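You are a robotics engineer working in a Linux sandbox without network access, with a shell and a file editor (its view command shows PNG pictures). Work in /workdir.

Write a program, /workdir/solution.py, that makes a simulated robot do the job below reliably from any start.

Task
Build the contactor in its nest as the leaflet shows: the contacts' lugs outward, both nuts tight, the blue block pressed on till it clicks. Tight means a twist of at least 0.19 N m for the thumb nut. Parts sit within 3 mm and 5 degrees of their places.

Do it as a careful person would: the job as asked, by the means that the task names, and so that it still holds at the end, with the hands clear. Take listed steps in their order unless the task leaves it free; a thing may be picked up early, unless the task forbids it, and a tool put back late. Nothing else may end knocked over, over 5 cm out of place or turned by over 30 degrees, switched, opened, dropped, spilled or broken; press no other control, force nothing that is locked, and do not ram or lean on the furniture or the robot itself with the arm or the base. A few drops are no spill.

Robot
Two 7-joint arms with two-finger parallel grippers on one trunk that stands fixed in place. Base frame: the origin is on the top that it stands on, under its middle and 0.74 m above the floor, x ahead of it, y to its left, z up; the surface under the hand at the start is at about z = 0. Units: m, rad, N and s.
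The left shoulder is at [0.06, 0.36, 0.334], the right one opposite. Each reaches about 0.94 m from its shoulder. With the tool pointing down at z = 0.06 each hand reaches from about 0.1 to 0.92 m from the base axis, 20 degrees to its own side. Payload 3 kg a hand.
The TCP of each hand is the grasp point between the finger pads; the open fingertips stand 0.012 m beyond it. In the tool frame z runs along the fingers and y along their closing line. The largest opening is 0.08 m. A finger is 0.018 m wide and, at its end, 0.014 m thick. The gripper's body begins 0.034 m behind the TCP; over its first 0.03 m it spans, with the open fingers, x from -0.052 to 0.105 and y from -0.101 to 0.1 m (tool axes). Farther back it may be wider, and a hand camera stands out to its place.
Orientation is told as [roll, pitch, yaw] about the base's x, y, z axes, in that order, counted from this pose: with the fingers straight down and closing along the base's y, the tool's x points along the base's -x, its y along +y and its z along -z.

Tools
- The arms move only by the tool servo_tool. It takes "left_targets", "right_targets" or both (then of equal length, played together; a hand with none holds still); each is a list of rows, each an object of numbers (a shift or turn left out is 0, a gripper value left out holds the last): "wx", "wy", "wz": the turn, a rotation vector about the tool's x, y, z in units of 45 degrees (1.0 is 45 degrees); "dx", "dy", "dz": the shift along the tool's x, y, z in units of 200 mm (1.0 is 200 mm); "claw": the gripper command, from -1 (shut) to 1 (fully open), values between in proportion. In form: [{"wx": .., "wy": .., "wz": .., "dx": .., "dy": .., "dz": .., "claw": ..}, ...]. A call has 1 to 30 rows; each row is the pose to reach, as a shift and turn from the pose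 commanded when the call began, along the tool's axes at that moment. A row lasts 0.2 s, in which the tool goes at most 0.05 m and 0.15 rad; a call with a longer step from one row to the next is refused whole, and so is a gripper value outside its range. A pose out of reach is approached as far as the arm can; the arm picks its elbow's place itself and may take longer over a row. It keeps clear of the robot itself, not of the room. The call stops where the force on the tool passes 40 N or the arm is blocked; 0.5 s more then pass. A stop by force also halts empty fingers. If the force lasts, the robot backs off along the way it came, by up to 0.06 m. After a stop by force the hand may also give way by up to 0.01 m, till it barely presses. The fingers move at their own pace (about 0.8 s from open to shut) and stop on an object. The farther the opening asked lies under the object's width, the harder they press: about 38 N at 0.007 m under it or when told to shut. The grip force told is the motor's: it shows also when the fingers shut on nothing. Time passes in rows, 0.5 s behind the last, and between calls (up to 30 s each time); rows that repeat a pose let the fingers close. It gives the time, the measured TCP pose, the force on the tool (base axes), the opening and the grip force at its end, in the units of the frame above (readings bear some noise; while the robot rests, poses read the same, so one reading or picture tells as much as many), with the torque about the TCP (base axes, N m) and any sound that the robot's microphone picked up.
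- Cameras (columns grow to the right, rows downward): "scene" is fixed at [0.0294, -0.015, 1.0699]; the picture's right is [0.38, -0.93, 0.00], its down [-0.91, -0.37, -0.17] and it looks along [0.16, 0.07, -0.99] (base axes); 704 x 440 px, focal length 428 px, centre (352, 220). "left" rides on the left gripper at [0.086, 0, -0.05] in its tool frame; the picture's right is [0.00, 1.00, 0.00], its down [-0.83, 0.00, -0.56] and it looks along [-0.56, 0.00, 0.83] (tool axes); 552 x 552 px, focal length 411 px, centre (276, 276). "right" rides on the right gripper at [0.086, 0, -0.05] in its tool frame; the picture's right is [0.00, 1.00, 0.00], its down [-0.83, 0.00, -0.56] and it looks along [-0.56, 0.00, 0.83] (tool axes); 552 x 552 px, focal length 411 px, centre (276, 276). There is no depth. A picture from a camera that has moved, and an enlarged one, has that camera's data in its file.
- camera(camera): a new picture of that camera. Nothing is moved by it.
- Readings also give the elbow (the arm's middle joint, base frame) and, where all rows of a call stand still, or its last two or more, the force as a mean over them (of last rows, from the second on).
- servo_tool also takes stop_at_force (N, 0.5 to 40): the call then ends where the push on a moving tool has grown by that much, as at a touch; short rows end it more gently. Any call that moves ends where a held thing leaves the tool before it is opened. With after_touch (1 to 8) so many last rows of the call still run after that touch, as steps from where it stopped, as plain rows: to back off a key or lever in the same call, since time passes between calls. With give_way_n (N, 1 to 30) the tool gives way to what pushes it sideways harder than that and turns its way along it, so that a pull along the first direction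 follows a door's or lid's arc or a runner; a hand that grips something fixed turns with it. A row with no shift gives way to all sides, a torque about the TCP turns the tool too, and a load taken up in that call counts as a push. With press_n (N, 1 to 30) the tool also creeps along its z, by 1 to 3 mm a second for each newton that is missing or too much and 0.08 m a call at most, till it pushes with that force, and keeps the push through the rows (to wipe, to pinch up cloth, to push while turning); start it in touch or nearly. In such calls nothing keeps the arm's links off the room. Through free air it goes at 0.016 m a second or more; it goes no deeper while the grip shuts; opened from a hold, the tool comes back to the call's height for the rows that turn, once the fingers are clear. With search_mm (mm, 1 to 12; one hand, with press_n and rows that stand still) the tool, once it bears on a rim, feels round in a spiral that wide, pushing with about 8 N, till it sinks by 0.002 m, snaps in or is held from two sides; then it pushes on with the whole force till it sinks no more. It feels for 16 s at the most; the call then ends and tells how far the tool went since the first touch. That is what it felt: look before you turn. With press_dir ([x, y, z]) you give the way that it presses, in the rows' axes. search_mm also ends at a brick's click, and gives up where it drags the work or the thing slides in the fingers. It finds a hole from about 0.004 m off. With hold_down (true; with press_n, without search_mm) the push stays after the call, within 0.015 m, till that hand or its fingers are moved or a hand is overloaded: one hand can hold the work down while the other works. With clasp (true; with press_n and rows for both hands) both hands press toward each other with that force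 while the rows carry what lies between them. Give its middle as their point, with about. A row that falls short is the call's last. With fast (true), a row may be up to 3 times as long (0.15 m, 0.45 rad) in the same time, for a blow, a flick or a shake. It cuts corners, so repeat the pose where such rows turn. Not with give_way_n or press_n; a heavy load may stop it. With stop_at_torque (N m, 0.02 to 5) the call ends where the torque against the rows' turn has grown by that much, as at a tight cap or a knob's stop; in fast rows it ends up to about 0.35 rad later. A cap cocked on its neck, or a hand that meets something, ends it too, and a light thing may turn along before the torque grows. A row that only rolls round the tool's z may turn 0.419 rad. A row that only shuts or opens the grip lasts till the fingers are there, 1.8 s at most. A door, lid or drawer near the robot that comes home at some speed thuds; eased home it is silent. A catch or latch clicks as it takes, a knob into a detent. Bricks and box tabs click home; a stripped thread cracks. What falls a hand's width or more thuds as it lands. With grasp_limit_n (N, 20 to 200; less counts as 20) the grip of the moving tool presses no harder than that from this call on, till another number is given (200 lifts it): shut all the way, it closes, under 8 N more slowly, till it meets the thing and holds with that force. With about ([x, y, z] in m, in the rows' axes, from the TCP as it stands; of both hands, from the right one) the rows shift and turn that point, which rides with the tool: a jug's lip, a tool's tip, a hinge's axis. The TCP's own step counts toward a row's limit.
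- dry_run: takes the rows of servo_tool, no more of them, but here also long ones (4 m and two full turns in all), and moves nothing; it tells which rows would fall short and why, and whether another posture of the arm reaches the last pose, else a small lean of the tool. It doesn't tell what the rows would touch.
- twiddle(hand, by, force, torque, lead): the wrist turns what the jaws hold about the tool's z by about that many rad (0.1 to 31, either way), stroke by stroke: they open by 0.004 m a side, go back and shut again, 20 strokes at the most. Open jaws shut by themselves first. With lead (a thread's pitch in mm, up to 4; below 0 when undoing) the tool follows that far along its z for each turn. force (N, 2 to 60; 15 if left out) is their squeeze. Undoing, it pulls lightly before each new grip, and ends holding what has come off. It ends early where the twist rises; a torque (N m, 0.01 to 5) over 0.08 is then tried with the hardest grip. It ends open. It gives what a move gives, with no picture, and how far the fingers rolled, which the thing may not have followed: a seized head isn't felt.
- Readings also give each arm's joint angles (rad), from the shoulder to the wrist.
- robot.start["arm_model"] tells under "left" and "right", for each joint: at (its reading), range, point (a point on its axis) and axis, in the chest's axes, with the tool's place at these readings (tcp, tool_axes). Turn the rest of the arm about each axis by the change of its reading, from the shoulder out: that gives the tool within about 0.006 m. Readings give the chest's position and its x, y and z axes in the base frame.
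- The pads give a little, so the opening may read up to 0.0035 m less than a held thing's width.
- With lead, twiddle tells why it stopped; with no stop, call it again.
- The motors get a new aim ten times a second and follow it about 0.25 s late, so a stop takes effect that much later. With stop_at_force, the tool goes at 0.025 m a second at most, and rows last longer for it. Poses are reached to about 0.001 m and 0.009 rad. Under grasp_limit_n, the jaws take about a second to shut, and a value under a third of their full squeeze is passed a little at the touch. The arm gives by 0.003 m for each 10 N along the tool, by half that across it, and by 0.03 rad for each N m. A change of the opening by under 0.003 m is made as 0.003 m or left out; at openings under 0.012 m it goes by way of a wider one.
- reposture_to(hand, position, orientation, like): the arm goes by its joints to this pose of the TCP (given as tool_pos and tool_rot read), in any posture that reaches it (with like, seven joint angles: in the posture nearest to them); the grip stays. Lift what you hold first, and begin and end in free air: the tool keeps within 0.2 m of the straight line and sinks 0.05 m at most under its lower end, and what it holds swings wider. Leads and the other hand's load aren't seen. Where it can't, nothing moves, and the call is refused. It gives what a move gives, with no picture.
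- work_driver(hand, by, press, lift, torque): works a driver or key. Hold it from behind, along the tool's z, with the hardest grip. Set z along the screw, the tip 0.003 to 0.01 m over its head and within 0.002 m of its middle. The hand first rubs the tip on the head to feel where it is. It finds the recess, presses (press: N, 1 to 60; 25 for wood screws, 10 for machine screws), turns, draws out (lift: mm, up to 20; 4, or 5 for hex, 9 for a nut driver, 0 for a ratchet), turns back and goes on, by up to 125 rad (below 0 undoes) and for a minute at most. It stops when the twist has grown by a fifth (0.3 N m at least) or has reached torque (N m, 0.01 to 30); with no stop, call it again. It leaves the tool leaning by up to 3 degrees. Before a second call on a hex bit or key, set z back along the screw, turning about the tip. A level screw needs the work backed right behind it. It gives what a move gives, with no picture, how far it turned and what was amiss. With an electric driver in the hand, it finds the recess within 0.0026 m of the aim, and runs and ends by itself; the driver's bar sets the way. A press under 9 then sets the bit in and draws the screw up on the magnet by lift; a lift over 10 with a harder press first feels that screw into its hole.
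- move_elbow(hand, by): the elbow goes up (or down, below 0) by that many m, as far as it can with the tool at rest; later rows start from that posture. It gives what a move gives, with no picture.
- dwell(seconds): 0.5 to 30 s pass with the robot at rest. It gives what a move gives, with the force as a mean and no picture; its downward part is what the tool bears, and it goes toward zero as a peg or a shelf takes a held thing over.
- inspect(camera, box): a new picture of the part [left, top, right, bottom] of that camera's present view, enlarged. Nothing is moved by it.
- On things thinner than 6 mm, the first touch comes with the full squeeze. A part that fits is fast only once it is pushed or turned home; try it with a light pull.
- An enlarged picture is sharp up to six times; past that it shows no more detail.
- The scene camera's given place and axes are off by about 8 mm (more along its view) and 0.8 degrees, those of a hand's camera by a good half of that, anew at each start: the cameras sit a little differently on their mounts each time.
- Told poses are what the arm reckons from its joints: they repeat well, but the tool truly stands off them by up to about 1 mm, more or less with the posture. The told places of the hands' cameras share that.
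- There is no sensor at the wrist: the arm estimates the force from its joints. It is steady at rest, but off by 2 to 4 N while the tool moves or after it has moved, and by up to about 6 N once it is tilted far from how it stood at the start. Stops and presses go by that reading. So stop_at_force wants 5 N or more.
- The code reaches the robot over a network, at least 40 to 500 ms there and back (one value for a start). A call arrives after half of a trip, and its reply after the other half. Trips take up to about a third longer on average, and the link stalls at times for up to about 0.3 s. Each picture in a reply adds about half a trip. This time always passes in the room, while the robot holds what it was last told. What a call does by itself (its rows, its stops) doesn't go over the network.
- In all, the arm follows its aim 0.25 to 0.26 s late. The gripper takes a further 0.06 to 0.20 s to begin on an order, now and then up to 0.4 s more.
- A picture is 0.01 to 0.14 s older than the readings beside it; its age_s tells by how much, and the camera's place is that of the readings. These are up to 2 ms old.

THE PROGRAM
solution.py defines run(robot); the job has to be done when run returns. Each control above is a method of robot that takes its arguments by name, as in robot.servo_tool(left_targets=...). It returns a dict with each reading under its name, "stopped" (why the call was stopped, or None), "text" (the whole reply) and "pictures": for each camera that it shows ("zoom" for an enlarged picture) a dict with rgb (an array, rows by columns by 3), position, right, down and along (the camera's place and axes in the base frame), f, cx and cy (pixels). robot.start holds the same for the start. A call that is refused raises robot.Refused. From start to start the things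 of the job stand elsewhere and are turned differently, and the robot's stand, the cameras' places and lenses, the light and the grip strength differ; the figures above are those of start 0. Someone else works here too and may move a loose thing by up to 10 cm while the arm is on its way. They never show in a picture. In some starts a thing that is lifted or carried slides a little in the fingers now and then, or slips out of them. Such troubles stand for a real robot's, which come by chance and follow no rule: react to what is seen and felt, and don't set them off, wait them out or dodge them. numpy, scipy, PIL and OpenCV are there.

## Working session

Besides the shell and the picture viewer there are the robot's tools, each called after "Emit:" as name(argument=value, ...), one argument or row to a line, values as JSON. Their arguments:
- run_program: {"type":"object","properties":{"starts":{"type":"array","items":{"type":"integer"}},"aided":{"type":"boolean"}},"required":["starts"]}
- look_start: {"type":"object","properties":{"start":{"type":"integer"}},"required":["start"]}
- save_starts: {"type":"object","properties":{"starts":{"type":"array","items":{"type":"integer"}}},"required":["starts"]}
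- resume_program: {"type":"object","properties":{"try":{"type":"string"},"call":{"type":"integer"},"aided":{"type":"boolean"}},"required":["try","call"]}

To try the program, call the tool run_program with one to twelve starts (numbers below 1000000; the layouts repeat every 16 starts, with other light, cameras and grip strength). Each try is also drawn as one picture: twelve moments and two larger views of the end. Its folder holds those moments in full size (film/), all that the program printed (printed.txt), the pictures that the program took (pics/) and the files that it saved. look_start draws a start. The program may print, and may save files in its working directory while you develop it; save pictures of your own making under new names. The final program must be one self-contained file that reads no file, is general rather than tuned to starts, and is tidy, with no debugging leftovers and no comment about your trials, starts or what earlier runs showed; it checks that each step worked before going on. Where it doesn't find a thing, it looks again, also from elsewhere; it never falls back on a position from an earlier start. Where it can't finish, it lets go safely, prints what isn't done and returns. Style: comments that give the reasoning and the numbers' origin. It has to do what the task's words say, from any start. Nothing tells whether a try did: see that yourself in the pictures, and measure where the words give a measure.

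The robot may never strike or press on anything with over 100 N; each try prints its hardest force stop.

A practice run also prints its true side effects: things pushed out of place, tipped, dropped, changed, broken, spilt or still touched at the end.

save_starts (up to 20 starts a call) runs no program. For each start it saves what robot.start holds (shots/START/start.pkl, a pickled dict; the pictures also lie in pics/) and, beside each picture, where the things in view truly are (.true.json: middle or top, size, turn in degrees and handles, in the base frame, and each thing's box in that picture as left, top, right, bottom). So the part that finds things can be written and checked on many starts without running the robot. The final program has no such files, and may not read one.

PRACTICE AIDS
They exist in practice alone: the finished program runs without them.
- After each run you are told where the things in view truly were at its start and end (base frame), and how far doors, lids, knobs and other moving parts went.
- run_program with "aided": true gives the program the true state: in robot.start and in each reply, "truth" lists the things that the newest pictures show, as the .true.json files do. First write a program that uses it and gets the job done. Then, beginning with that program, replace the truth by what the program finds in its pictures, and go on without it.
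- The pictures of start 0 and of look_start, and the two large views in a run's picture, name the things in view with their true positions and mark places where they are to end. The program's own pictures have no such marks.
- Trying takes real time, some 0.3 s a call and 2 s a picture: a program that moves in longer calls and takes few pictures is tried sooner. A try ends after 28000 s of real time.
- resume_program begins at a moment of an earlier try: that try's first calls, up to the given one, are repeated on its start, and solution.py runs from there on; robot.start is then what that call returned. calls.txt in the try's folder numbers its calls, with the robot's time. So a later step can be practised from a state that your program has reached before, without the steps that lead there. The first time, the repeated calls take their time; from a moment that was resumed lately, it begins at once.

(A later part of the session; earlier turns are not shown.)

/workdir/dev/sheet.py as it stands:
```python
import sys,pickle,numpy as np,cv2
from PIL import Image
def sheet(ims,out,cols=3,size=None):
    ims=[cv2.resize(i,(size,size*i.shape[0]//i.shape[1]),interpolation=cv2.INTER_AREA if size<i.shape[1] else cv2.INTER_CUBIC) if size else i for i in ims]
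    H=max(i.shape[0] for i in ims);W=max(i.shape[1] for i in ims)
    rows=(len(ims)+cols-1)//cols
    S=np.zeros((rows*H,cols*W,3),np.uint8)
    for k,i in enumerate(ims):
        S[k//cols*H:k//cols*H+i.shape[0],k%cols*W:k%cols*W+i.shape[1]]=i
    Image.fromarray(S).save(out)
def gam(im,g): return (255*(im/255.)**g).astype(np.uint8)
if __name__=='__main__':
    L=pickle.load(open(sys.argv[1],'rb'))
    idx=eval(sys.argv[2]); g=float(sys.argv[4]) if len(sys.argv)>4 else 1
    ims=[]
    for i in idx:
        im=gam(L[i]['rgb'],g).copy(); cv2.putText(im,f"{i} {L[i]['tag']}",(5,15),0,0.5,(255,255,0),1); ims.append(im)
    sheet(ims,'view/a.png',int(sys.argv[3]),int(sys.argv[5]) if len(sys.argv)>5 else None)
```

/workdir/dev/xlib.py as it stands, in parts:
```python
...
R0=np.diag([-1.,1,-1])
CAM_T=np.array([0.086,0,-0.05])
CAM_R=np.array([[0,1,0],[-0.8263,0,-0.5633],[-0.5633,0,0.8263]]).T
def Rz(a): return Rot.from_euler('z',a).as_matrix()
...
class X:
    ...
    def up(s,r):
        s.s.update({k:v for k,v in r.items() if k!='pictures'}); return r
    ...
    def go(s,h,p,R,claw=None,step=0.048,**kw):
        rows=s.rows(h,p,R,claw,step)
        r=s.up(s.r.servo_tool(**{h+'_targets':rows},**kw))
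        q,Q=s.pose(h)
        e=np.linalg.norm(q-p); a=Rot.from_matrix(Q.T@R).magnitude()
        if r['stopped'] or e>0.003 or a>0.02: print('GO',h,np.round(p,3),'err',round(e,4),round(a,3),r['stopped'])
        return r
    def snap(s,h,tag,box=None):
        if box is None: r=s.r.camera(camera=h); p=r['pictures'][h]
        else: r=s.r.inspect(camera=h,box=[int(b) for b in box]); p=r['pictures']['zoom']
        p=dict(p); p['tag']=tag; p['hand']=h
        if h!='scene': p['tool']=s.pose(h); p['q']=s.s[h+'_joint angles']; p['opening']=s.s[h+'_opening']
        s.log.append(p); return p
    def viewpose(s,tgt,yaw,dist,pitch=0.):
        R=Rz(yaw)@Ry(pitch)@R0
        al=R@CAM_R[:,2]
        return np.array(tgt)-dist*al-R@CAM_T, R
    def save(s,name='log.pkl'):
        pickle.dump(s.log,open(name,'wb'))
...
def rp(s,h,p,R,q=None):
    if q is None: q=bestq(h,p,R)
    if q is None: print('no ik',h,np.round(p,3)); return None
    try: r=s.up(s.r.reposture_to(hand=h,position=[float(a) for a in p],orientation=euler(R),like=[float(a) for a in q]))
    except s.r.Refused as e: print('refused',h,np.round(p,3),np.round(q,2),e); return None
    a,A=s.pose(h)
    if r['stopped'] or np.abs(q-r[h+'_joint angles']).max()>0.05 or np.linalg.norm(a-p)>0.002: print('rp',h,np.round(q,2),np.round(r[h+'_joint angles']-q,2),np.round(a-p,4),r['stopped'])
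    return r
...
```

```bash
cd /workdir; cat > dev/t.py <<'E'
exec(open('dev/xlib.py').read())
np.set_printoptions(precision=4,suppress=True,linewidth=200)
L=pickle.load(open('runs/004_start7/log.pkl','rb'))[::2]+pickle.load(open('runs/005_start7/log.pkl','rb'))[41:48]
for p in L:
    t,R=p['tool']; C=np.array([p['right'],p['down'],p['along']]).T
    d=np.array(p['position'])-t-R@CAM_T
    print(p['tag'],d*1000,R.T@d*1000,Rot.from_matrix(C@(R@CAM_R).T).as_rotvec()*1000,Rot.from_matrix((R@CAM_R).T@C).as_rotvec()*1000,p['age_s'])
E
python3 dev/t.py
cat > dev/e2.py <<'E'
def run(robot):
    x=X(robot)
    def tour(h,name,c,size,yaws,extra):
        for yaw,pitch,dist in [(y,0,0.27) for y in yaws]+extra:
            p,R=x.viewpose(c,np.radians(yaw),dist,np.radians(pitch))
            if x.rp(h,p,R) is None: continue
            x.up(robot.dwell(seconds=0.5))
            half=max(46,411*size/dist/2+14)
            x.snap(h,f'{name} {yaw} {pitch}',[276-half,276-half,276+half,276+half])
    x.rp('right',[0.35,-0.55,0.55],Rz(-0.6)@R0)
    h='left'
    x.go(h,[0.4,0.15,0.34],R0)
    tour(h,'chute',[0.439,0.185,0.02],0.145,[-78,-30,10,50],[(10,30,0.3),(-168,-25,0.36)])
    tour(h,'rail',[0.416,0.394,0.011],0.14,[20,-25,-70,-110,-160],[(-70,30,0.27),(-70,-25,0.36)])
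    x.rp(h,[0.4,0.15,0.34],R0)
    tour(h,'contact',[0.201,-0.01,0.01],0.045,[-168,-120,-78,-30,12],[(-78,30,0.3),(-168,-25,0.38)])
    tour(h,'bridge',[0.191,-0.173,0.006],0.05,[-162,-120,-72,-30,18],[(-72,30,0.3),(-162,-25,0.38)])
    tour(h,'nut',[0.213,-0.102,0.007],0.03,[-120,-30],[(-72,30,0.3),(-120,-25,0.38)])
    tour(h,'block',[0.232,-0.335,0.013],0.06,[-112,-67,-22,-157],[(-112,30,0.3)])
    tour(h,'baseL',[0.3,0.05,0.05],0.19,[0,-45,-90,-135,-180],[(-90,30,0.33),(-180,-20,0.4)])
    x.rp(h,[0.4,0.15,0.4],R0)
    x.rp(h,[0.35,0.55,0.55],Rz(0.6)@R0)
    h='right'
    x.rp(h,[0.4,-0.15,0.4],R0)
    tour(h,'baseR',[0.3,0.05,0.05],0.19,[-30,20,68,110,150,180],[(20,30,0.33),(180,-20,0.4)])
    tour(h,'coil',[0.29,0.213,0.014],0.065,[29,74,119,164],[(119,30,0.27),(119,-25,0.36)])
    tour(h,'carrier',[0.138,0.17,0.02],0.115,[200,150,110,65],[(110,30,0.3),(110,-25,0.38)])
    tour(h,'spring',[0.144,0.272,0.007],0.04,[150,110,65],[(110,30,0.3),(110,-25,0.38)])
    x.save()
E
cat dev/xlib.py dev/e2.py > solution.py
```

```text
base0 [ 0.9495 -0.5779  0.5862] [-0.9489 -0.578  -0.587 ] [-2.7751  1.0802 -2.247 ] [ 1.079  -3.5591  0.2938] 0.03
base-45 [ 0.4918 -1.0267  0.3006] [-1.0758 -0.3737 -0.2988] [0.1827 0.6072 0.6759] [ 0.5535  0.1317 -0.7316] 0.019
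base-90 [ 0.7541 -0.6992  0.2564] [-0.6995  0.7529 -0.2592] [ 0.1879 -0.2884  2.6596] [ 0.1873  1.7285 -2.0418] 0.035
base-135 [ 0.1519 -0.7435  0.0861] [-0.416   0.6346 -0.087 ] [-1.1207 -1.8363  3.6779] [ 0.5066  3.8001 -1.8593] 0.048
base-90 [ 1.4811 -0.839   0.4326] [-0.8571  1.4758 -0.4151] [ 1.2323  1.1279 -4.0606] [ 1.2079 -3.228   2.7205] 0.022
base0 [ 0.6461 -0.6566  0.028 ] [-0.6478 -0.6547 -0.0339] [-0.6757  1.9562 -3.2067] [ 1.9541 -2.3489  2.2869] 0.03
base45 [ 0.3721 -1.0627  0.4423] [ 0.4913 -1.0133 -0.4418] [-2.1118 -0.0436 -2.0378] [ 1.4628 -2.4035  0.835 ] 0.033
base90 [ 0.6991 -1.1016 -0.3279] [ 1.0982 -0.7054  0.3257] [-2.4497 -2.3211 -1.0659] [ 2.4362 -2.5291 -0.4397] 0.026
baseR -30 0 [-0.7177 -0.7798  1.3261] [ 0.9045 -0.8709 -1.1425] [0.3847 0.5407 2.0656] [ 0.238   1.3924 -1.6466] 0.013
baseR 20 0 [-0.6653 -0.3583  1.1752] [ 0.7593 -0.1389 -1.1646] [ 2.0095  0.9291 -0.6427] [0.2396 1.48   1.7512] 0.041
baseR 68 0 [-0.4872 -0.5727  1.1722] [ 0.7102  0.2378 -1.1741] [-1.7105 -0.6164 -4.0509] [ 1.3681 -3.2826  2.6586] 0.024
baseR 110 0 [-0.3896 -1.0411  1.4004] [ 0.8479  0.7245 -1.3975] [-1.9571 -1.472  -2.1139] [ 2.3313 -1.7933  1.3471] 0.031
baseR 150 0 [-0.4534 -0.7839  1.0006] [-0.0007  0.9006 -1.0051] [ 0.8873 -2.0775 -0.597 ] [ 1.3585 -1.8256 -0.5302] 0.044
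baseR 20 30 [-0.308  -0.6224  1.3372] [ 0.5009  0.7275 -1.2207] [-0.4437 -1.3411  0.4733] [ 1.1117 -0.6453 -0.7531] 0.019
baseR 90 -25 [-0.3688 -0.6785  1.1677] [ 0.1762  0.4056 -1.3283] [-3.1043 -0.4845 -0.297 ] [ 3.1286 -0.4051 -0.0852] 0.029
```

Emit:
run_program(
  starts=[7],
  aided=true,
)

```text
start 7: the program ran to its end; ended at 255 s after 181 calls; force stops 0; side effects: none; picture: runs/006_start7/film.png
truly, at the start (base frame, m): magnet coil middle [0.29, 0.213, 0.014], turned 29.0 degrees; return spring middle [0.144, 0.272, 0.007], turned 133.0 degrees; contact carrier middle [0.138, 0.17, 0.02], turned 20.0 degrees; contact bridge middle [0.191, -0.173, 0.006], turned 18.0 degrees; contact bridge middle [0.459, -0.131, 0.006], turned -51.0 degrees; contact bridge middle [0.444, 0.089, 0.006], turned 93.0 degrees; terminal rail middle [0.262, 0.373, 0.011], turned -90.0 degrees; fixed contact middle [0.201, -0.01, 0.01], turned -168.0 degrees; fixed contact middle [0.507, -0.352, 0.01], turned -89.0 degrees; fixed contact middle [0.445, 0.017, 0.01], turned -165.0 degrees; terminal rail middle [0.416, 0.394, 0.011], turned -160.0 degrees; fixed contact middle [0.387, -0.165, 0.01], turned 0.0 degrees; fixed contact middle [0.384, 0.069, 0.01], turned 1.0 degrees; fixed contact middle [0.15, 0.097, 0.01], turned 130.0 degrees; arc chute middle [0.439, 0.185, 0.02], turned -78.0 degrees; thumb nut middle [0.213, -0.102, 0.007], turned -96.0 degrees
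truly, at the end (base frame, m): magnet coil middle [0.29, 0.213, 0.014], turned 29.0 degrees; return spring middle [0.144, 0.272, 0.007], turned 133.0 degrees; contact carrier middle [0.138, 0.17, 0.02], turned 20.0 degrees; contact bridge middle [0.459, -0.131, 0.006], turned -51.0 degrees; contact bridge middle [0.444, 0.089, 0.006], turned 93.0 degrees; terminal rail middle [0.262, 0.373, 0.011], turned -90.0 degrees; fixed contact middle [0.507, -0.352, 0.01], turned -89.0 degrees; fixed contact middle [0.445, 0.017, 0.01], turned -165.0 degrees; terminal rail middle [0.416, 0.394, 0.011], turned -160.0 degrees; fixed contact middle [0.15, 0.097, 0.01], turned 130.0 degrees; arc chute middle [0.439, 0.185, 0.02], turned -78.0 degrees; magnet frame middle [0.3, 0.05, 0.063], turned -90.0 degrees; leaflet middle [0.611, -0.035, 0.133], turned -87.0 degrees
56  0.05] it found no way there; nothing moved
rp left [ 1.22 -0.04 -0.08  2.57 -0.01  0.61 -0.95] [-0.21 -0.    0.21  0.    0.02 -0.   -0.01] [-0.0003  0.0003  0.0004] None
rp left [ 1.64 -0.06 -0.29  2.59 -0.03  0.61  0.85] [-0.15  0.    0.15  0.    0.01 -0.01 -0.01] [0.     0.0002 0.0001] None
refused left [ 0.257 -0.274  0.186] [ 1.3   0.51 -0.04  1.75  0.02  0.89 -0.7 ] it found no way there; nothing moved
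refused left [ 0.206 -0.274  0.186] [ 1.4   0.47 -0.07  1.8   0.04  0.87  0.15] it found no way there; nothing moved
refused left [ 0.171 -0.31   0.186] [ 1.46  0.55 -0.06  1.67  0.04  0.92  1.  ] it found no way there; nothing moved
refused left [ 0.293 -0.309  0.186] [ 1.23  0.64  0.01  1.52 -0.01  0.98 -1.5 ] it found no way there; nothing moved
no ik left [ 0.222 -0.36   0.226]
rp left [ 1.36 -0.09 -0.29  2.24 -0.27  1.46 -0.4 ] [-0.14  0.    0.14 -0.    0.01 -0.   -0.  ] [-0.0005 -0.0002  0.0003] None
rp right [ 1.11 -0.05  0.07  2.43  0.    0.75  1.7 ] [-0.06  0.    0.06  0.    0.   -0.    0.  ] [-0.0005  0.0004 -0.0006] None
rp right [ 1.22 -0.05 -0.31  2.43 -0.02  0.76 -1.7 ] [-0.26  0.01  0.25 -0.    0.02  0.   -0.02] [ 0.0006  0.0003 -0.    ] None
rp right [ 1.11  0.15 -0.21  1.95  0.29  1.51  0.45] [-0.12 -0.    0.13  0.   -0.01 -0.    0.01] [-0.     -0.0003  0.0003] None
rp right [ 0.65  0.45  0.01  1.58  0.21  1.39 -2.55] [-0.06  0.    0.08  0.   -0.03 -0.01  0.02] [ 0.0001 -0.0003 -0.0001] None
rp right [ 1.14  0.41 -0.06  1.91  0.03  0.83 -1.8 ] [-0.07  0.    0.07 -0.   -0.04  0.    0.03] [ 0.0002  0.     -0.0001] None
refused right [0.276 0.239 0.197] [ 1.5   0.66 -0.22  1.47 -0.23  1.42 -0.7 ] it found no way there; nothing moved
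refused right [0.2   0.193 0.193] [ 1.25  0.25  0.07  2.13 -0.03  0.76 -2.15] it found no way there; nothing moved
rp right [ 0.74  0.02  0.62  2.46 -0.01  0.67 -0.55] [ 0.06 -0.   -0.06  0.    0.   -0.01  0.  ] [ 0.0001 -0.0005 -0.0004] None
refused right [0.129 0.195 0.233] [ 1.55  0.43 -0.04  1.7  -0.18  1.5  -0.35] it found no way there; nothing moved
refused right [0.201 0.239 0.18 ] [ 1.4   0.38 -0.06  1.96  0.03  0.8  -1.3 ] it found no way there; nothing moved
refused right [0.167 0.21  0.18 ] [ 1.44  0.29 -0.05  2.1   0.02  0.75 -0.55] it found no way there; nothing moved
refused right [0.116 0.212 0.18 ] [ 1.43  0.28  0.04  2.12 -0.02  0.74  0.35] it found no way there; nothing moved
refused right [0.135 0.297 0.22 ] [ 1.56  0.83 -0.07  1.08 -0.16  1.72 -0.4 ] it found no way there; nothing moved
```

```bash
cd /workdir; head -8 runs/006_start7/printed.txt; cat > dev/t.py <<'E'
exec(open('dev/xlib.py').read())
np.set_printoptions(precision=2,suppress=True,linewidth=200)
L=pickle.load(open('runs/006_start7/log.pkl','rb'))
for i,p in enumerate(L):
    t,R=p['tool']; C=np.array([p['right'],p['down'],p['along']]).T
    d=np.array(p['position'])-t-R@CAM_T
    if i%3==0: print(i,p['tag'],d*1000,R.T@d*1000,Rot.from_matrix((R@CAM_R).T@C).as_rotvec()*1000)
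print([(i,p['tag']) for i,p in enumerate(L)])
E
python3 dev/t.py;  python3 dev/sheet.py runs/006_start7/log.pkl "[0,1,2,4,5,6,7,9,11,12]" 4 0.8 420
```

```text
rp left [ 0.52  0.08 -0.22  2.2   0.25  1.34  0.35] [-0.1   0.    0.1  -0.   -0.    0.    0.01] [0.0005 0.0003 0.0004] None
rp left [ 0.11  0.54  0.07  1.62  0.13  1.39 -2.8 ] [ 0.1  -0.12 -0.06  0.15  0.03 -0.01  0.83] [-0.0448 -0.0163  0.0138] stopped (left hand): the arm was blocked (hand on something outside); the commanded pose is now the measured one
rp left [ 0.85 -0.93 -1.11  2.95 -1.    1.03  1.  ] [-0.04  0.06  0.05  0.01  0.05 -0.06 -0.04] [-0.0001  0.0002 -0.    ] None
rp left [ 1.4   0.08 -0.16  2.22 -0.05  1.36 -0.1 ] [-0.05 -0.    0.05  0.   -0.   -0.    0.  ] [0.0002 0.0008 0.0003] None
rp left [ 1.13  0.22  0.08  2.22 -0.03  0.71 -1.6 ] [-0.05  0.    0.05 -0.01 -0.02  0.01  0.01] [-0.0004 -0.0006  0.0005] None
rp left [ 1.19  0.11  0.05  2.38 -0.01  0.66 -0.85] [-0.05 -0.    0.05  0.   -0.01 -0.01  0.01] [-0.0006 -0.     -0.0004] None
rp left [ 1.09  0.06  0.25  2.45 -0.02  0.64  0.1 ] [ 0.13 -0.   -0.13 -0.    0.01  0.   -0.  ] [-0.0001 -0.0003 -0.0001] None
rp left [ 1.43  0.11 -0.01  2.37  0.    0.66  0.9 ] [-0.15  0.    0.15  0.   -0.03 -0.    0.03] [-0.0006  0.0001 -0.    ] None
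0 chute -78 0 [ 0.62 -1.09  0.2 ] [-1.2   0.37 -0.2 ] [ 0.8   0.55 -0.81]
3 chute 50 0 [ 0.57 -1.05  0.47] [ 0.43 -1.11 -0.48] [1.6  0.72 0.4 ]
6 rail 20 0 [ 0.93 -1.23  0.07] [-0.46 -1.47 -0.07] [ 1.28  0.1  -0.72]
9 rail -110 0 [ 0.97 -0.85  0.14] [-0.46  1.2  -0.15] [ 1.53  0.38 -0.51]
12 rail -70 -25 [ 0.74 -0.74  0.2 ] [-0.94  0.44  0.22] [ 1.09 -0.51  0.3 ]
15 contact -78 0 [ 0.76 -0.56  0.27] [-0.71  0.63 -0.27] [ 0.45  1.02 -0.34]
18 contact -78 30 [ 0.87 -1.4   0.28] [-1.2   0.56 -1.01] [1.34 0.89 1.47]
21 bridge -120 0 [ 1.05 -0.78  0.44] [-0.15  1.31 -0.44] [ 2.28 -0.4   0.02]
24 bridge -162 -25 [ 1.11 -0.85 -0.  ] [ 0.71  1.16 -0.33] [1.22 1.52 0.2 ]
27 nut -72 30 [ 0.71 -0.99  0.48] [-0.77  0.36 -1.  ] [1.01 1.26 1.56]
30 baseL -45 0 [ 0.83 -0.89  0.3 ] [-1.22 -0.05 -0.3 ] [ 1.29 -0.64  0.74]
33 baseL -180 0 [ 1.2 -1.1  0.3] [ 1.2  1.1 -0.3] [2.22 0.14 0.3 ]
36 baseR -30 0 [-0.7  -0.59  1.4 ] [ 0.31 -0.86 -1.4 ] [ 0.72  0.41 -0.44]
39 baseR 110 0 [-0.52 -0.72  1.33] [ 0.51  0.74 -1.32] [ 1.81 -0.68 -0.74]
42 baseR 20 30 [-0.32 -0.44  1.13] [ 0.96 -0.3  -0.75] [ 2.19 -0.82 -0.4 ]
45 coil 74 0 [-0.26 -0.86  1.3 ] [ 0.89  0.02 -1.3 ] [ 1.86  0.15 -0.85]
48 coil 119 -25 [-0.34 -0.87  0.99] [ 0.12  0.72 -1.15] [ 2.48 -0.46  0.85]
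51 carrier 65 0 [-0.88 -0.81  1.14] [ 1.11  0.46 -1.14] [ 1.22 -0.82 -0.61]
[(0, 'chute -78 0'), (1, 'chute -30 0'), (2, 'chute 10 0'), (3, 'chute 50 0'), (4, 'chute 10 30'), (5, 'chute -168 -25'), (6, 'rail 20 0'), (7, 'rail -25 0'), (8, 'rail -70 0'), (9, 'rail -110 0'), (10, 'rail -160 0'), (11, 'rail -70 30'), (12, 'rail -70 -25'), (13, 'contact -168 0'), (14, 'contact -120 0'), (15, 'contact -78 0'), (16, 'contact -30 0'), (17, 'contact 12 0'), (18, 'contact -78 30'), (19, 'contact -168 -25'), (20, 'bridge -162 0'), (21, 'bridge -120 0'), (22, 'bridge -72 0'), (23, 'bridge -30 0'), (24, 'bridge -162 -25'), (25, 'nut -120 0'), (26, 'nut -30 0'), (27, 'nut -72 30'), (28, 'nut -120 -25'), (29, 'baseL 0 0'), (30, 'baseL -45 0'), (31, 'baseL -90 0'), (32, 'baseL -135 0'), (33, 'baseL -180 0'), (34, 'baseL -90 30'), (35, 'baseL -180 -20'), (36, 'baseR -30 0'), (37, 'baseR 20 0'), (38, 'baseR 68 0'), (39, 'baseR 110 0'), (40, 'baseR 150 0'), (41, 'baseR 180 0'), (42, 'baseR 20 30'), (43, 'baseR 180 -20'), (44, 'coil 29 0'), (45, 'coil 74 0'), (46, 'coil 119 0'), (47, 'coil 164 0'), (48, 'coil 119 -25'), (49, 'carrier 150 0'), (50, 'carrier 110 0'), (51, 'carrier 65 0'), (52, 'carrier 110 -25'), (53, 'spring 110 -25')]
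```

View /workdir/view/a.png

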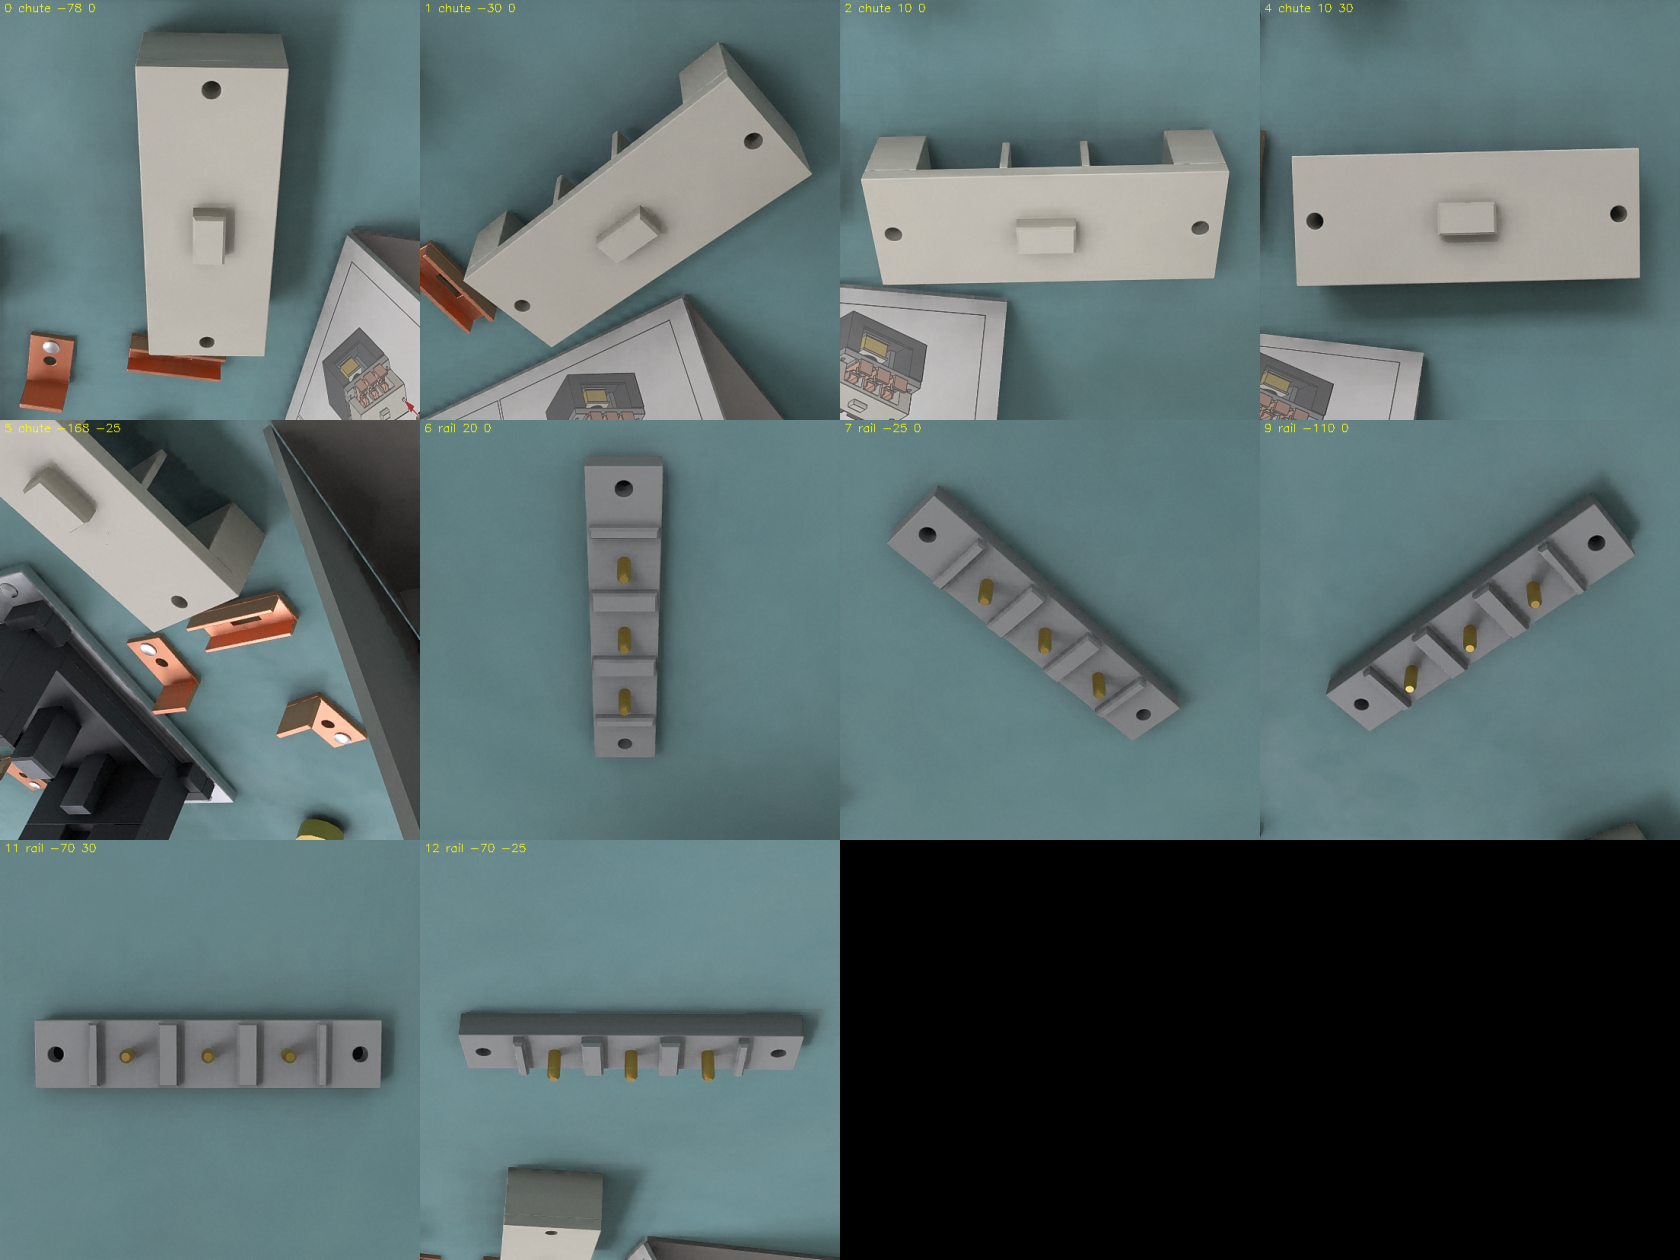

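```bash
cd /workdir; python3 dev/sheet.py runs/006_start7/log.pkl "[13,14,15,17,18,19,20,21,22,24,25,27,28,44,45,48,49,50,52,53]" 5 0.8 340
```

```text
(no output)
```

View /workdir/view/a.png

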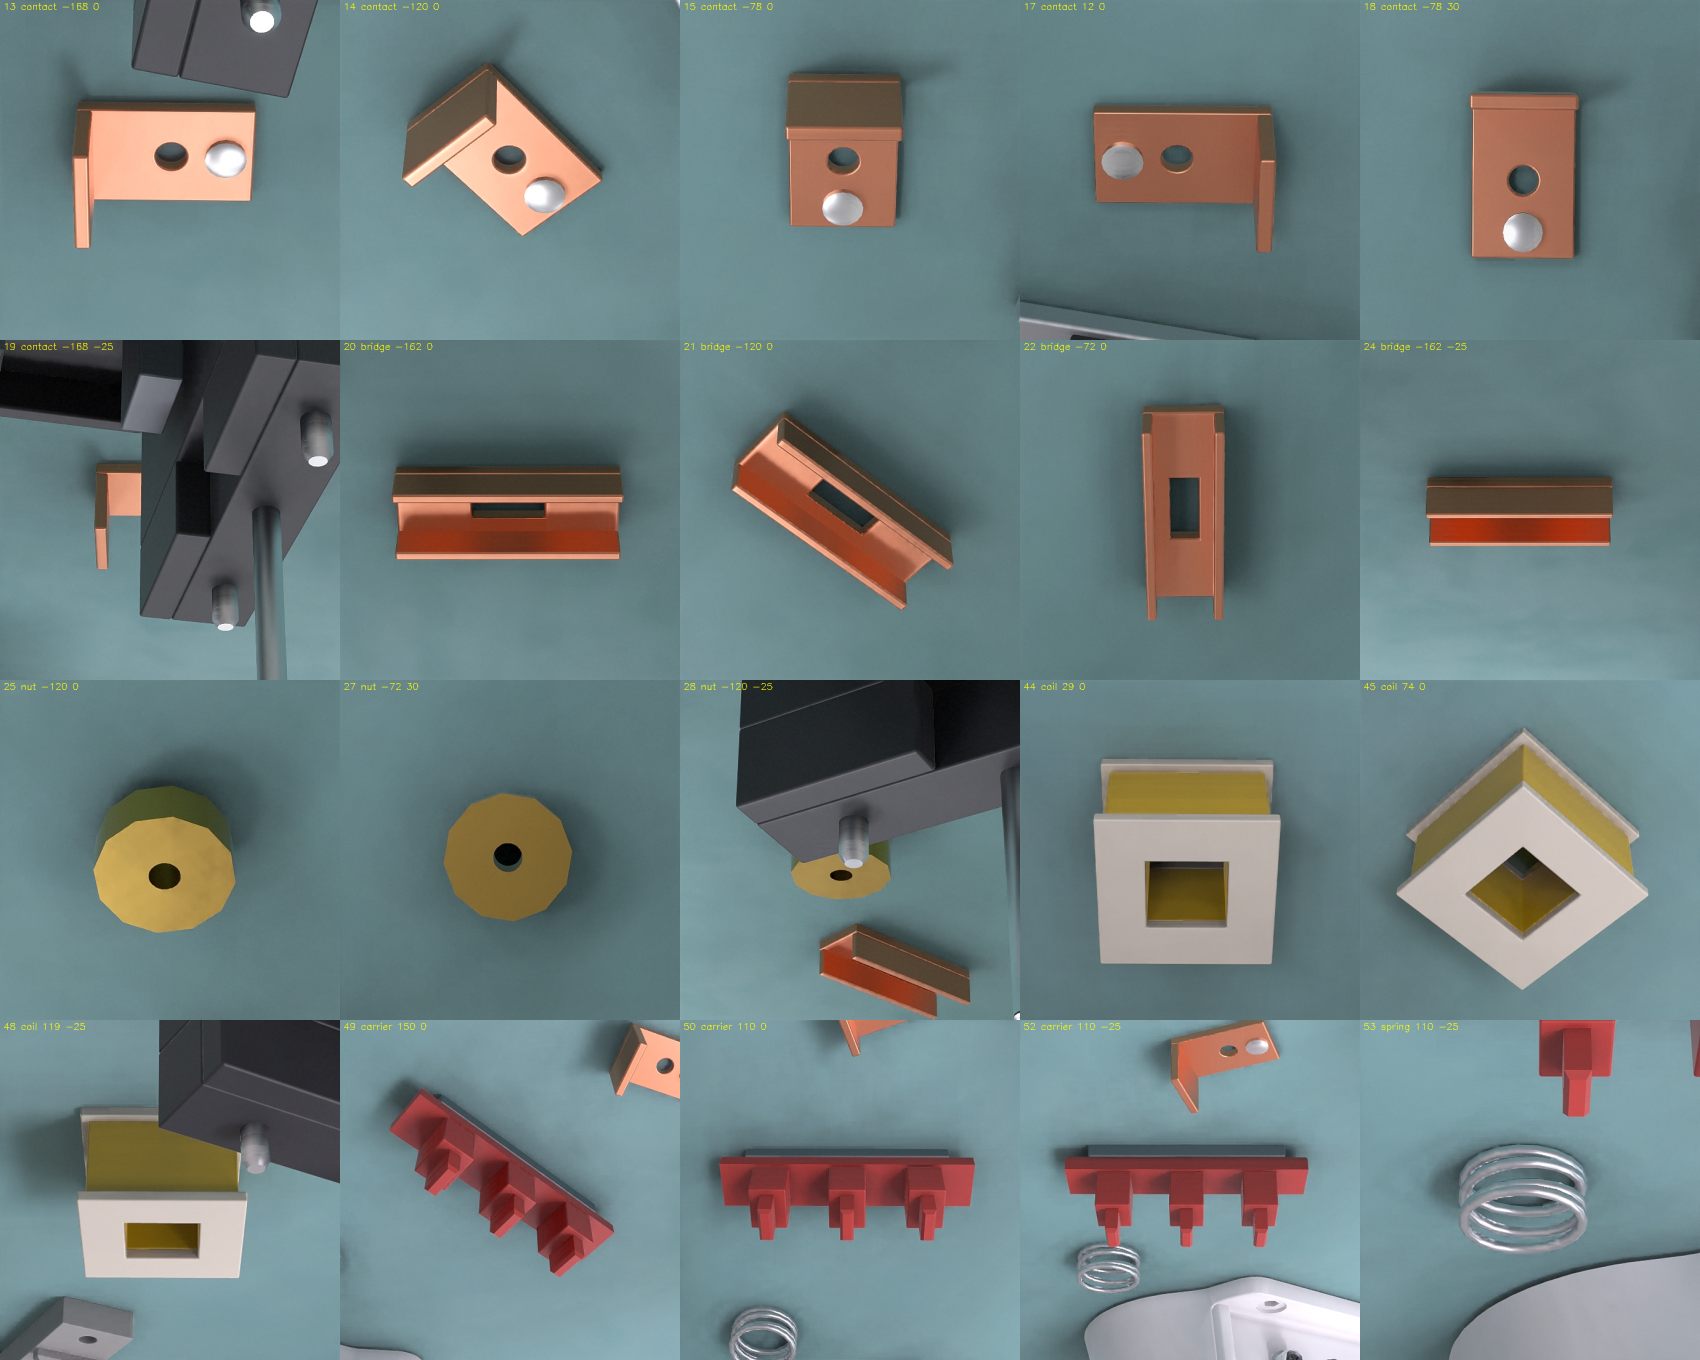

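```bash
cd /workdir; cat > dev/rect.py <<'E'
import pickle,numpy as np,cv2,sys
sys.path.insert(0,'dev')
from sheet import *
def proj(p,P):
    d=P-np.array(p['position']); z=d@np.array(p['along'])
    return np.stack([p['cx']+p['f']*(d@np.array(p['right']))/z,p['cy']+p['f']*(d@np.array(p['down']))/z],-1)
def rect(p,o,u,v,ru,rv,s,g=0.6,grid=10):
    U,V=np.meshgrid(np.arange(ru[0],ru[1],1/s),np.arange(rv[1],rv[0],-1/s))
    P=np.array(o)+(U[...,None]*np.array(u)+V[...,None]*np.array(v))/1000
    m=(proj(p,P)-0.5).astype(np.float32)
    im=gam(cv2.remap(p['rgb'],m[...,0],m[...,1],cv2.INTER_CUBIC),g); ov=im.copy()
    for a in range(int(np.ceil(ru[0]/grid))*grid,ru[1],grid):
        x=int((a-ru[0])*s); cv2.line(ov,(x,0),(x,9999),(255,255,0),1); cv2.putText(im,str(a),(x+1,10),0,0.35,(255,255,0)); cv2.putText(ov,str(a),(x+1,10),0,0.35,(255,255,0))
    for a in range(int(np.ceil(rv[0]/grid))*grid,rv[1],grid):
        y=int((rv[1]-a)*s); cv2.line(ov,(0,y),(9999,y),(255,255,0),1); cv2.putText(im,str(a),(1,y-1),0,0.35,(255,255,0)); cv2.putText(ov,str(a),(1,y-1),0,0.35,(255,255,0))
    return cv2.addWeighted(im,0.7,ov,0.3,0)
E
python3 dev/sheet.py runs/006_start7/log.pkl "[29,31,34,35,37,43]" 3 0.6
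```

```text
(no output)
```

View /workdir/view/a.png

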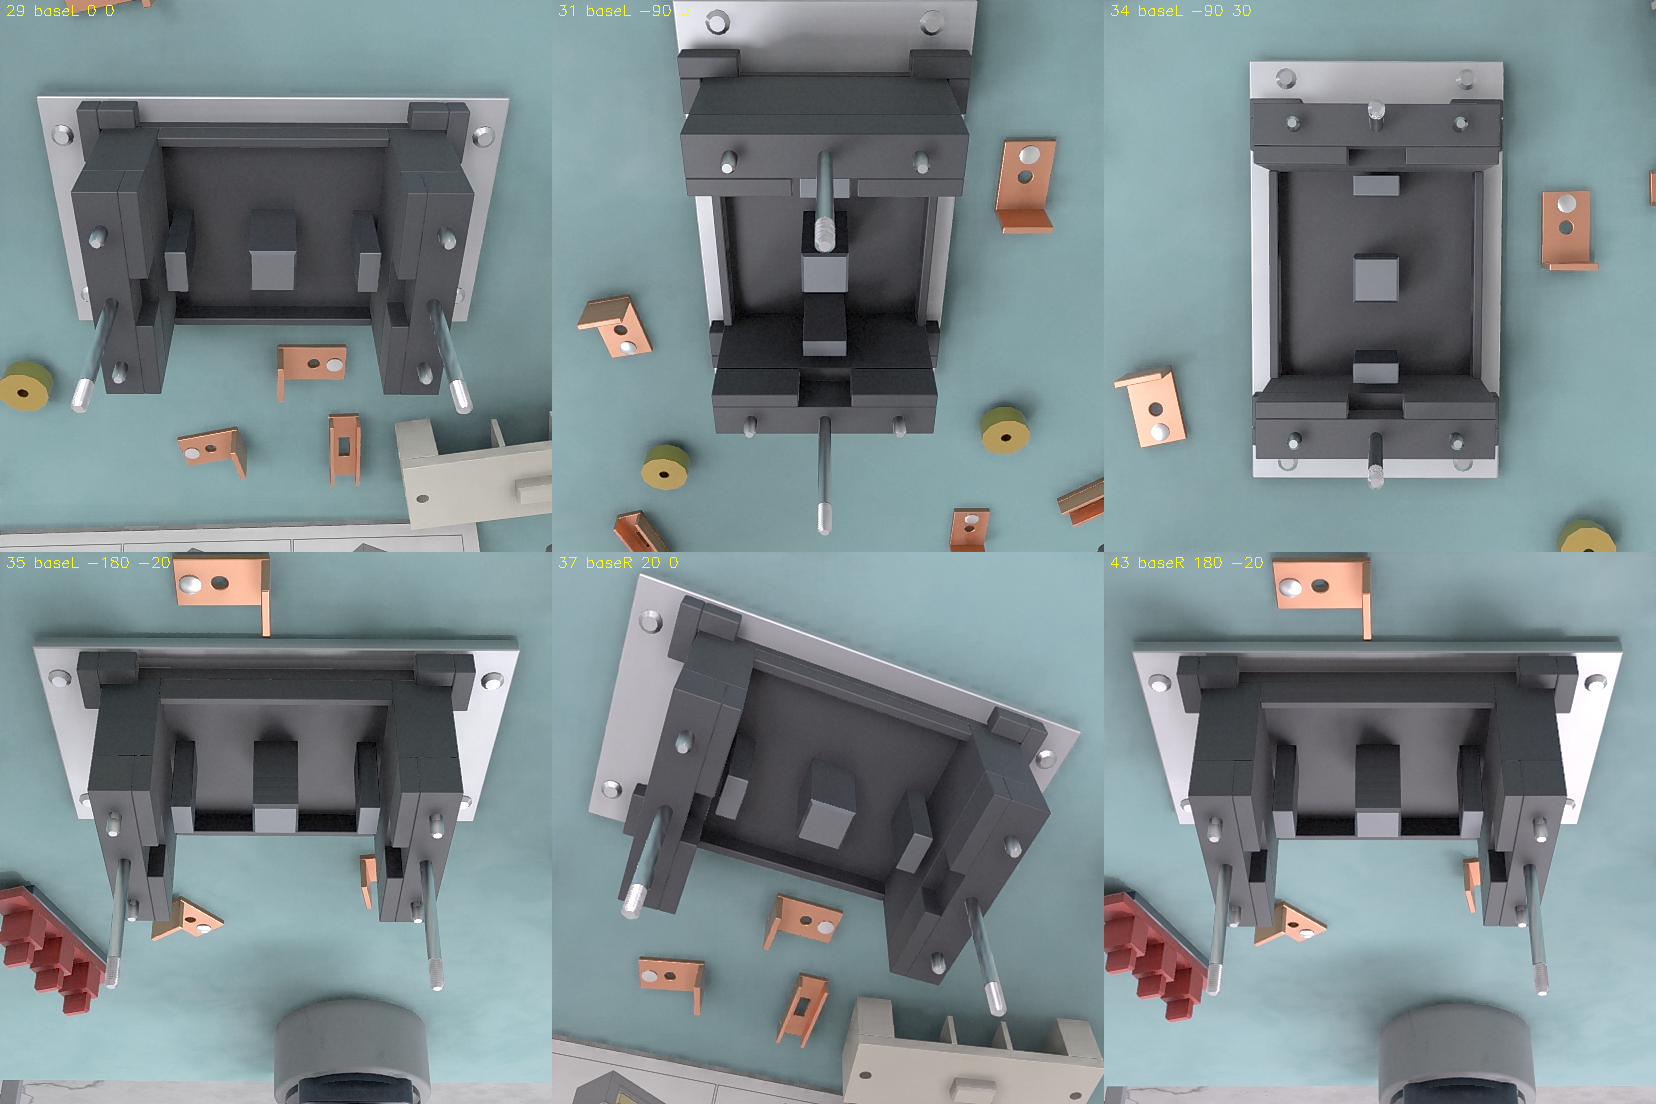

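```bash
cd /workdir; cat > dev/t.py <<'E'
import pickle,numpy as np
np.set_printoptions(precision=1,suppress=True,linewidth=200)
L=pickle.load(open('runs/006_start7/log.pkl','rb'))
off={29:(0,0),31:(552,0),34:(1104,0),35:(0,552)}
def tri(o):
    A=np.zeros((3,3));b=np.zeros(3);R=[]
    for i,(u,v) in o.items():
        p=L[i];u-=off[i][0];v-=off[i][1]
        d=np.array(p['along'])+(u-p['cx'])/p['f']*np.array(p['right'])+(v-p['cy'])/p['f']*np.array(p['down']);d/=np.linalg.norm(d)
        M=np.eye(3)-np.outer(d,d);A+=M;b+=M@p['position'];R.append((M,np.array(p['position'])))
    x=np.linalg.solve(A,b);return (x-[.3,.05,0])*1000,np.array([np.linalg.norm(M@(x-c))*1000 for M,c in R])
for n,o in dict(pl1={29:(38,97),35:(470,820),34:(1254,477)},pl2={29:(509,99),35:(80,820),34:(1250,62)},pl3={29:(80,320),35:(519,651),34:(1497,477)},
 w1={29:(72,192),34:(1257,459),31:(716,433),35:(424,922)},w2={29:(108,393),34:(1494,459),31:(934,433),35:(461,793)},w3={29:(473,193),34:(1250,104),31:(682,134),35:(127,920)},
 wi={29:(138,192),34:(1256,404),31:(714,395),35:(380,921)},seam={29:(118,192),34:(1256,418),31:(714,406)},slot={29:(152,278),34:(1349,404),31:(799,395)},
 stud={29:(79,409),31:(825,531),34:(1376,483),35:(437,987)},stud2={29:(464,411),31:(825,245),34:(1376,108),35:(112,985)},pin={29:(96,243),31:(750,432),34:(1293,443),35:(417,918)},pin2={29:(118,380),31:(900,432),34:(1458,443),35:(438,833)},
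 core={29:(252,252),34:(1355,301),35:(295,833)},core2={29:(296,289),34:(1397,258),35:(255,808)},leg={29:(165,253),34:(1354,383),31:(804,355)},leg2={29:(187,290),34:(1398,364),31:(846,340)},
 lip={29:(160,141),34:(1270,380),35:(380,834)}).items(): print(n,*tri(o))
E
python3 dev/t.py
```

```text
pl1 [-53.9 -91.4   7.2] [1.5 2.6 1.4]
pl2 [-53.4  89.1   7.3] [1.2 1.7 1.3]
pl3 [ 53.9 -92.1   7.2] [1.3 1.7 1. ]
w1 [-44.5 -65.2  67.4] [1.8 1.9 0.5 3.6]
w2 [ 43.9 -66.2  66.9] [1.1 1.2 0.  2. ]
w3 [-44.4  63.   66.1] [1.5 1.6 0.7 0.5]
wi [-44.1 -45.2  66.6] [0.9 1.6 0.2 2. ]
seam [-44.5 -51.7  67. ] [0.9 0.4 0.8]
slot [-10.4 -45.3  67.1] [0.9 1.2 0.6]
stud [ -0.2 -58.6 119.6] [1.3 0.6 1.  1.8]
stud2 [  0.5  56.  119.3] [1.8 0.8 1.2 2.1]
pin [-29.9 -58.5  73.8] [1.8 0.5 1.1 2. ]
pin2 [ 29.7 -58.9  73.9] [1.8 0.9 0.6 1.6]
core [-8.3 -9.3 46.6] [1.1 1.1 2. ]
core2 [ 8.4  7.1 46.6] [0.9 1.  1.4]
leg [ -8.9 -42.3  47.3] [1.  0.4 1. ]
leg2 [  8.4 -35.1  46.5] [1.2 0.3 1.1]
lip [-43.3 -45.5  22.7] [1.5 1.9 1. ]
```

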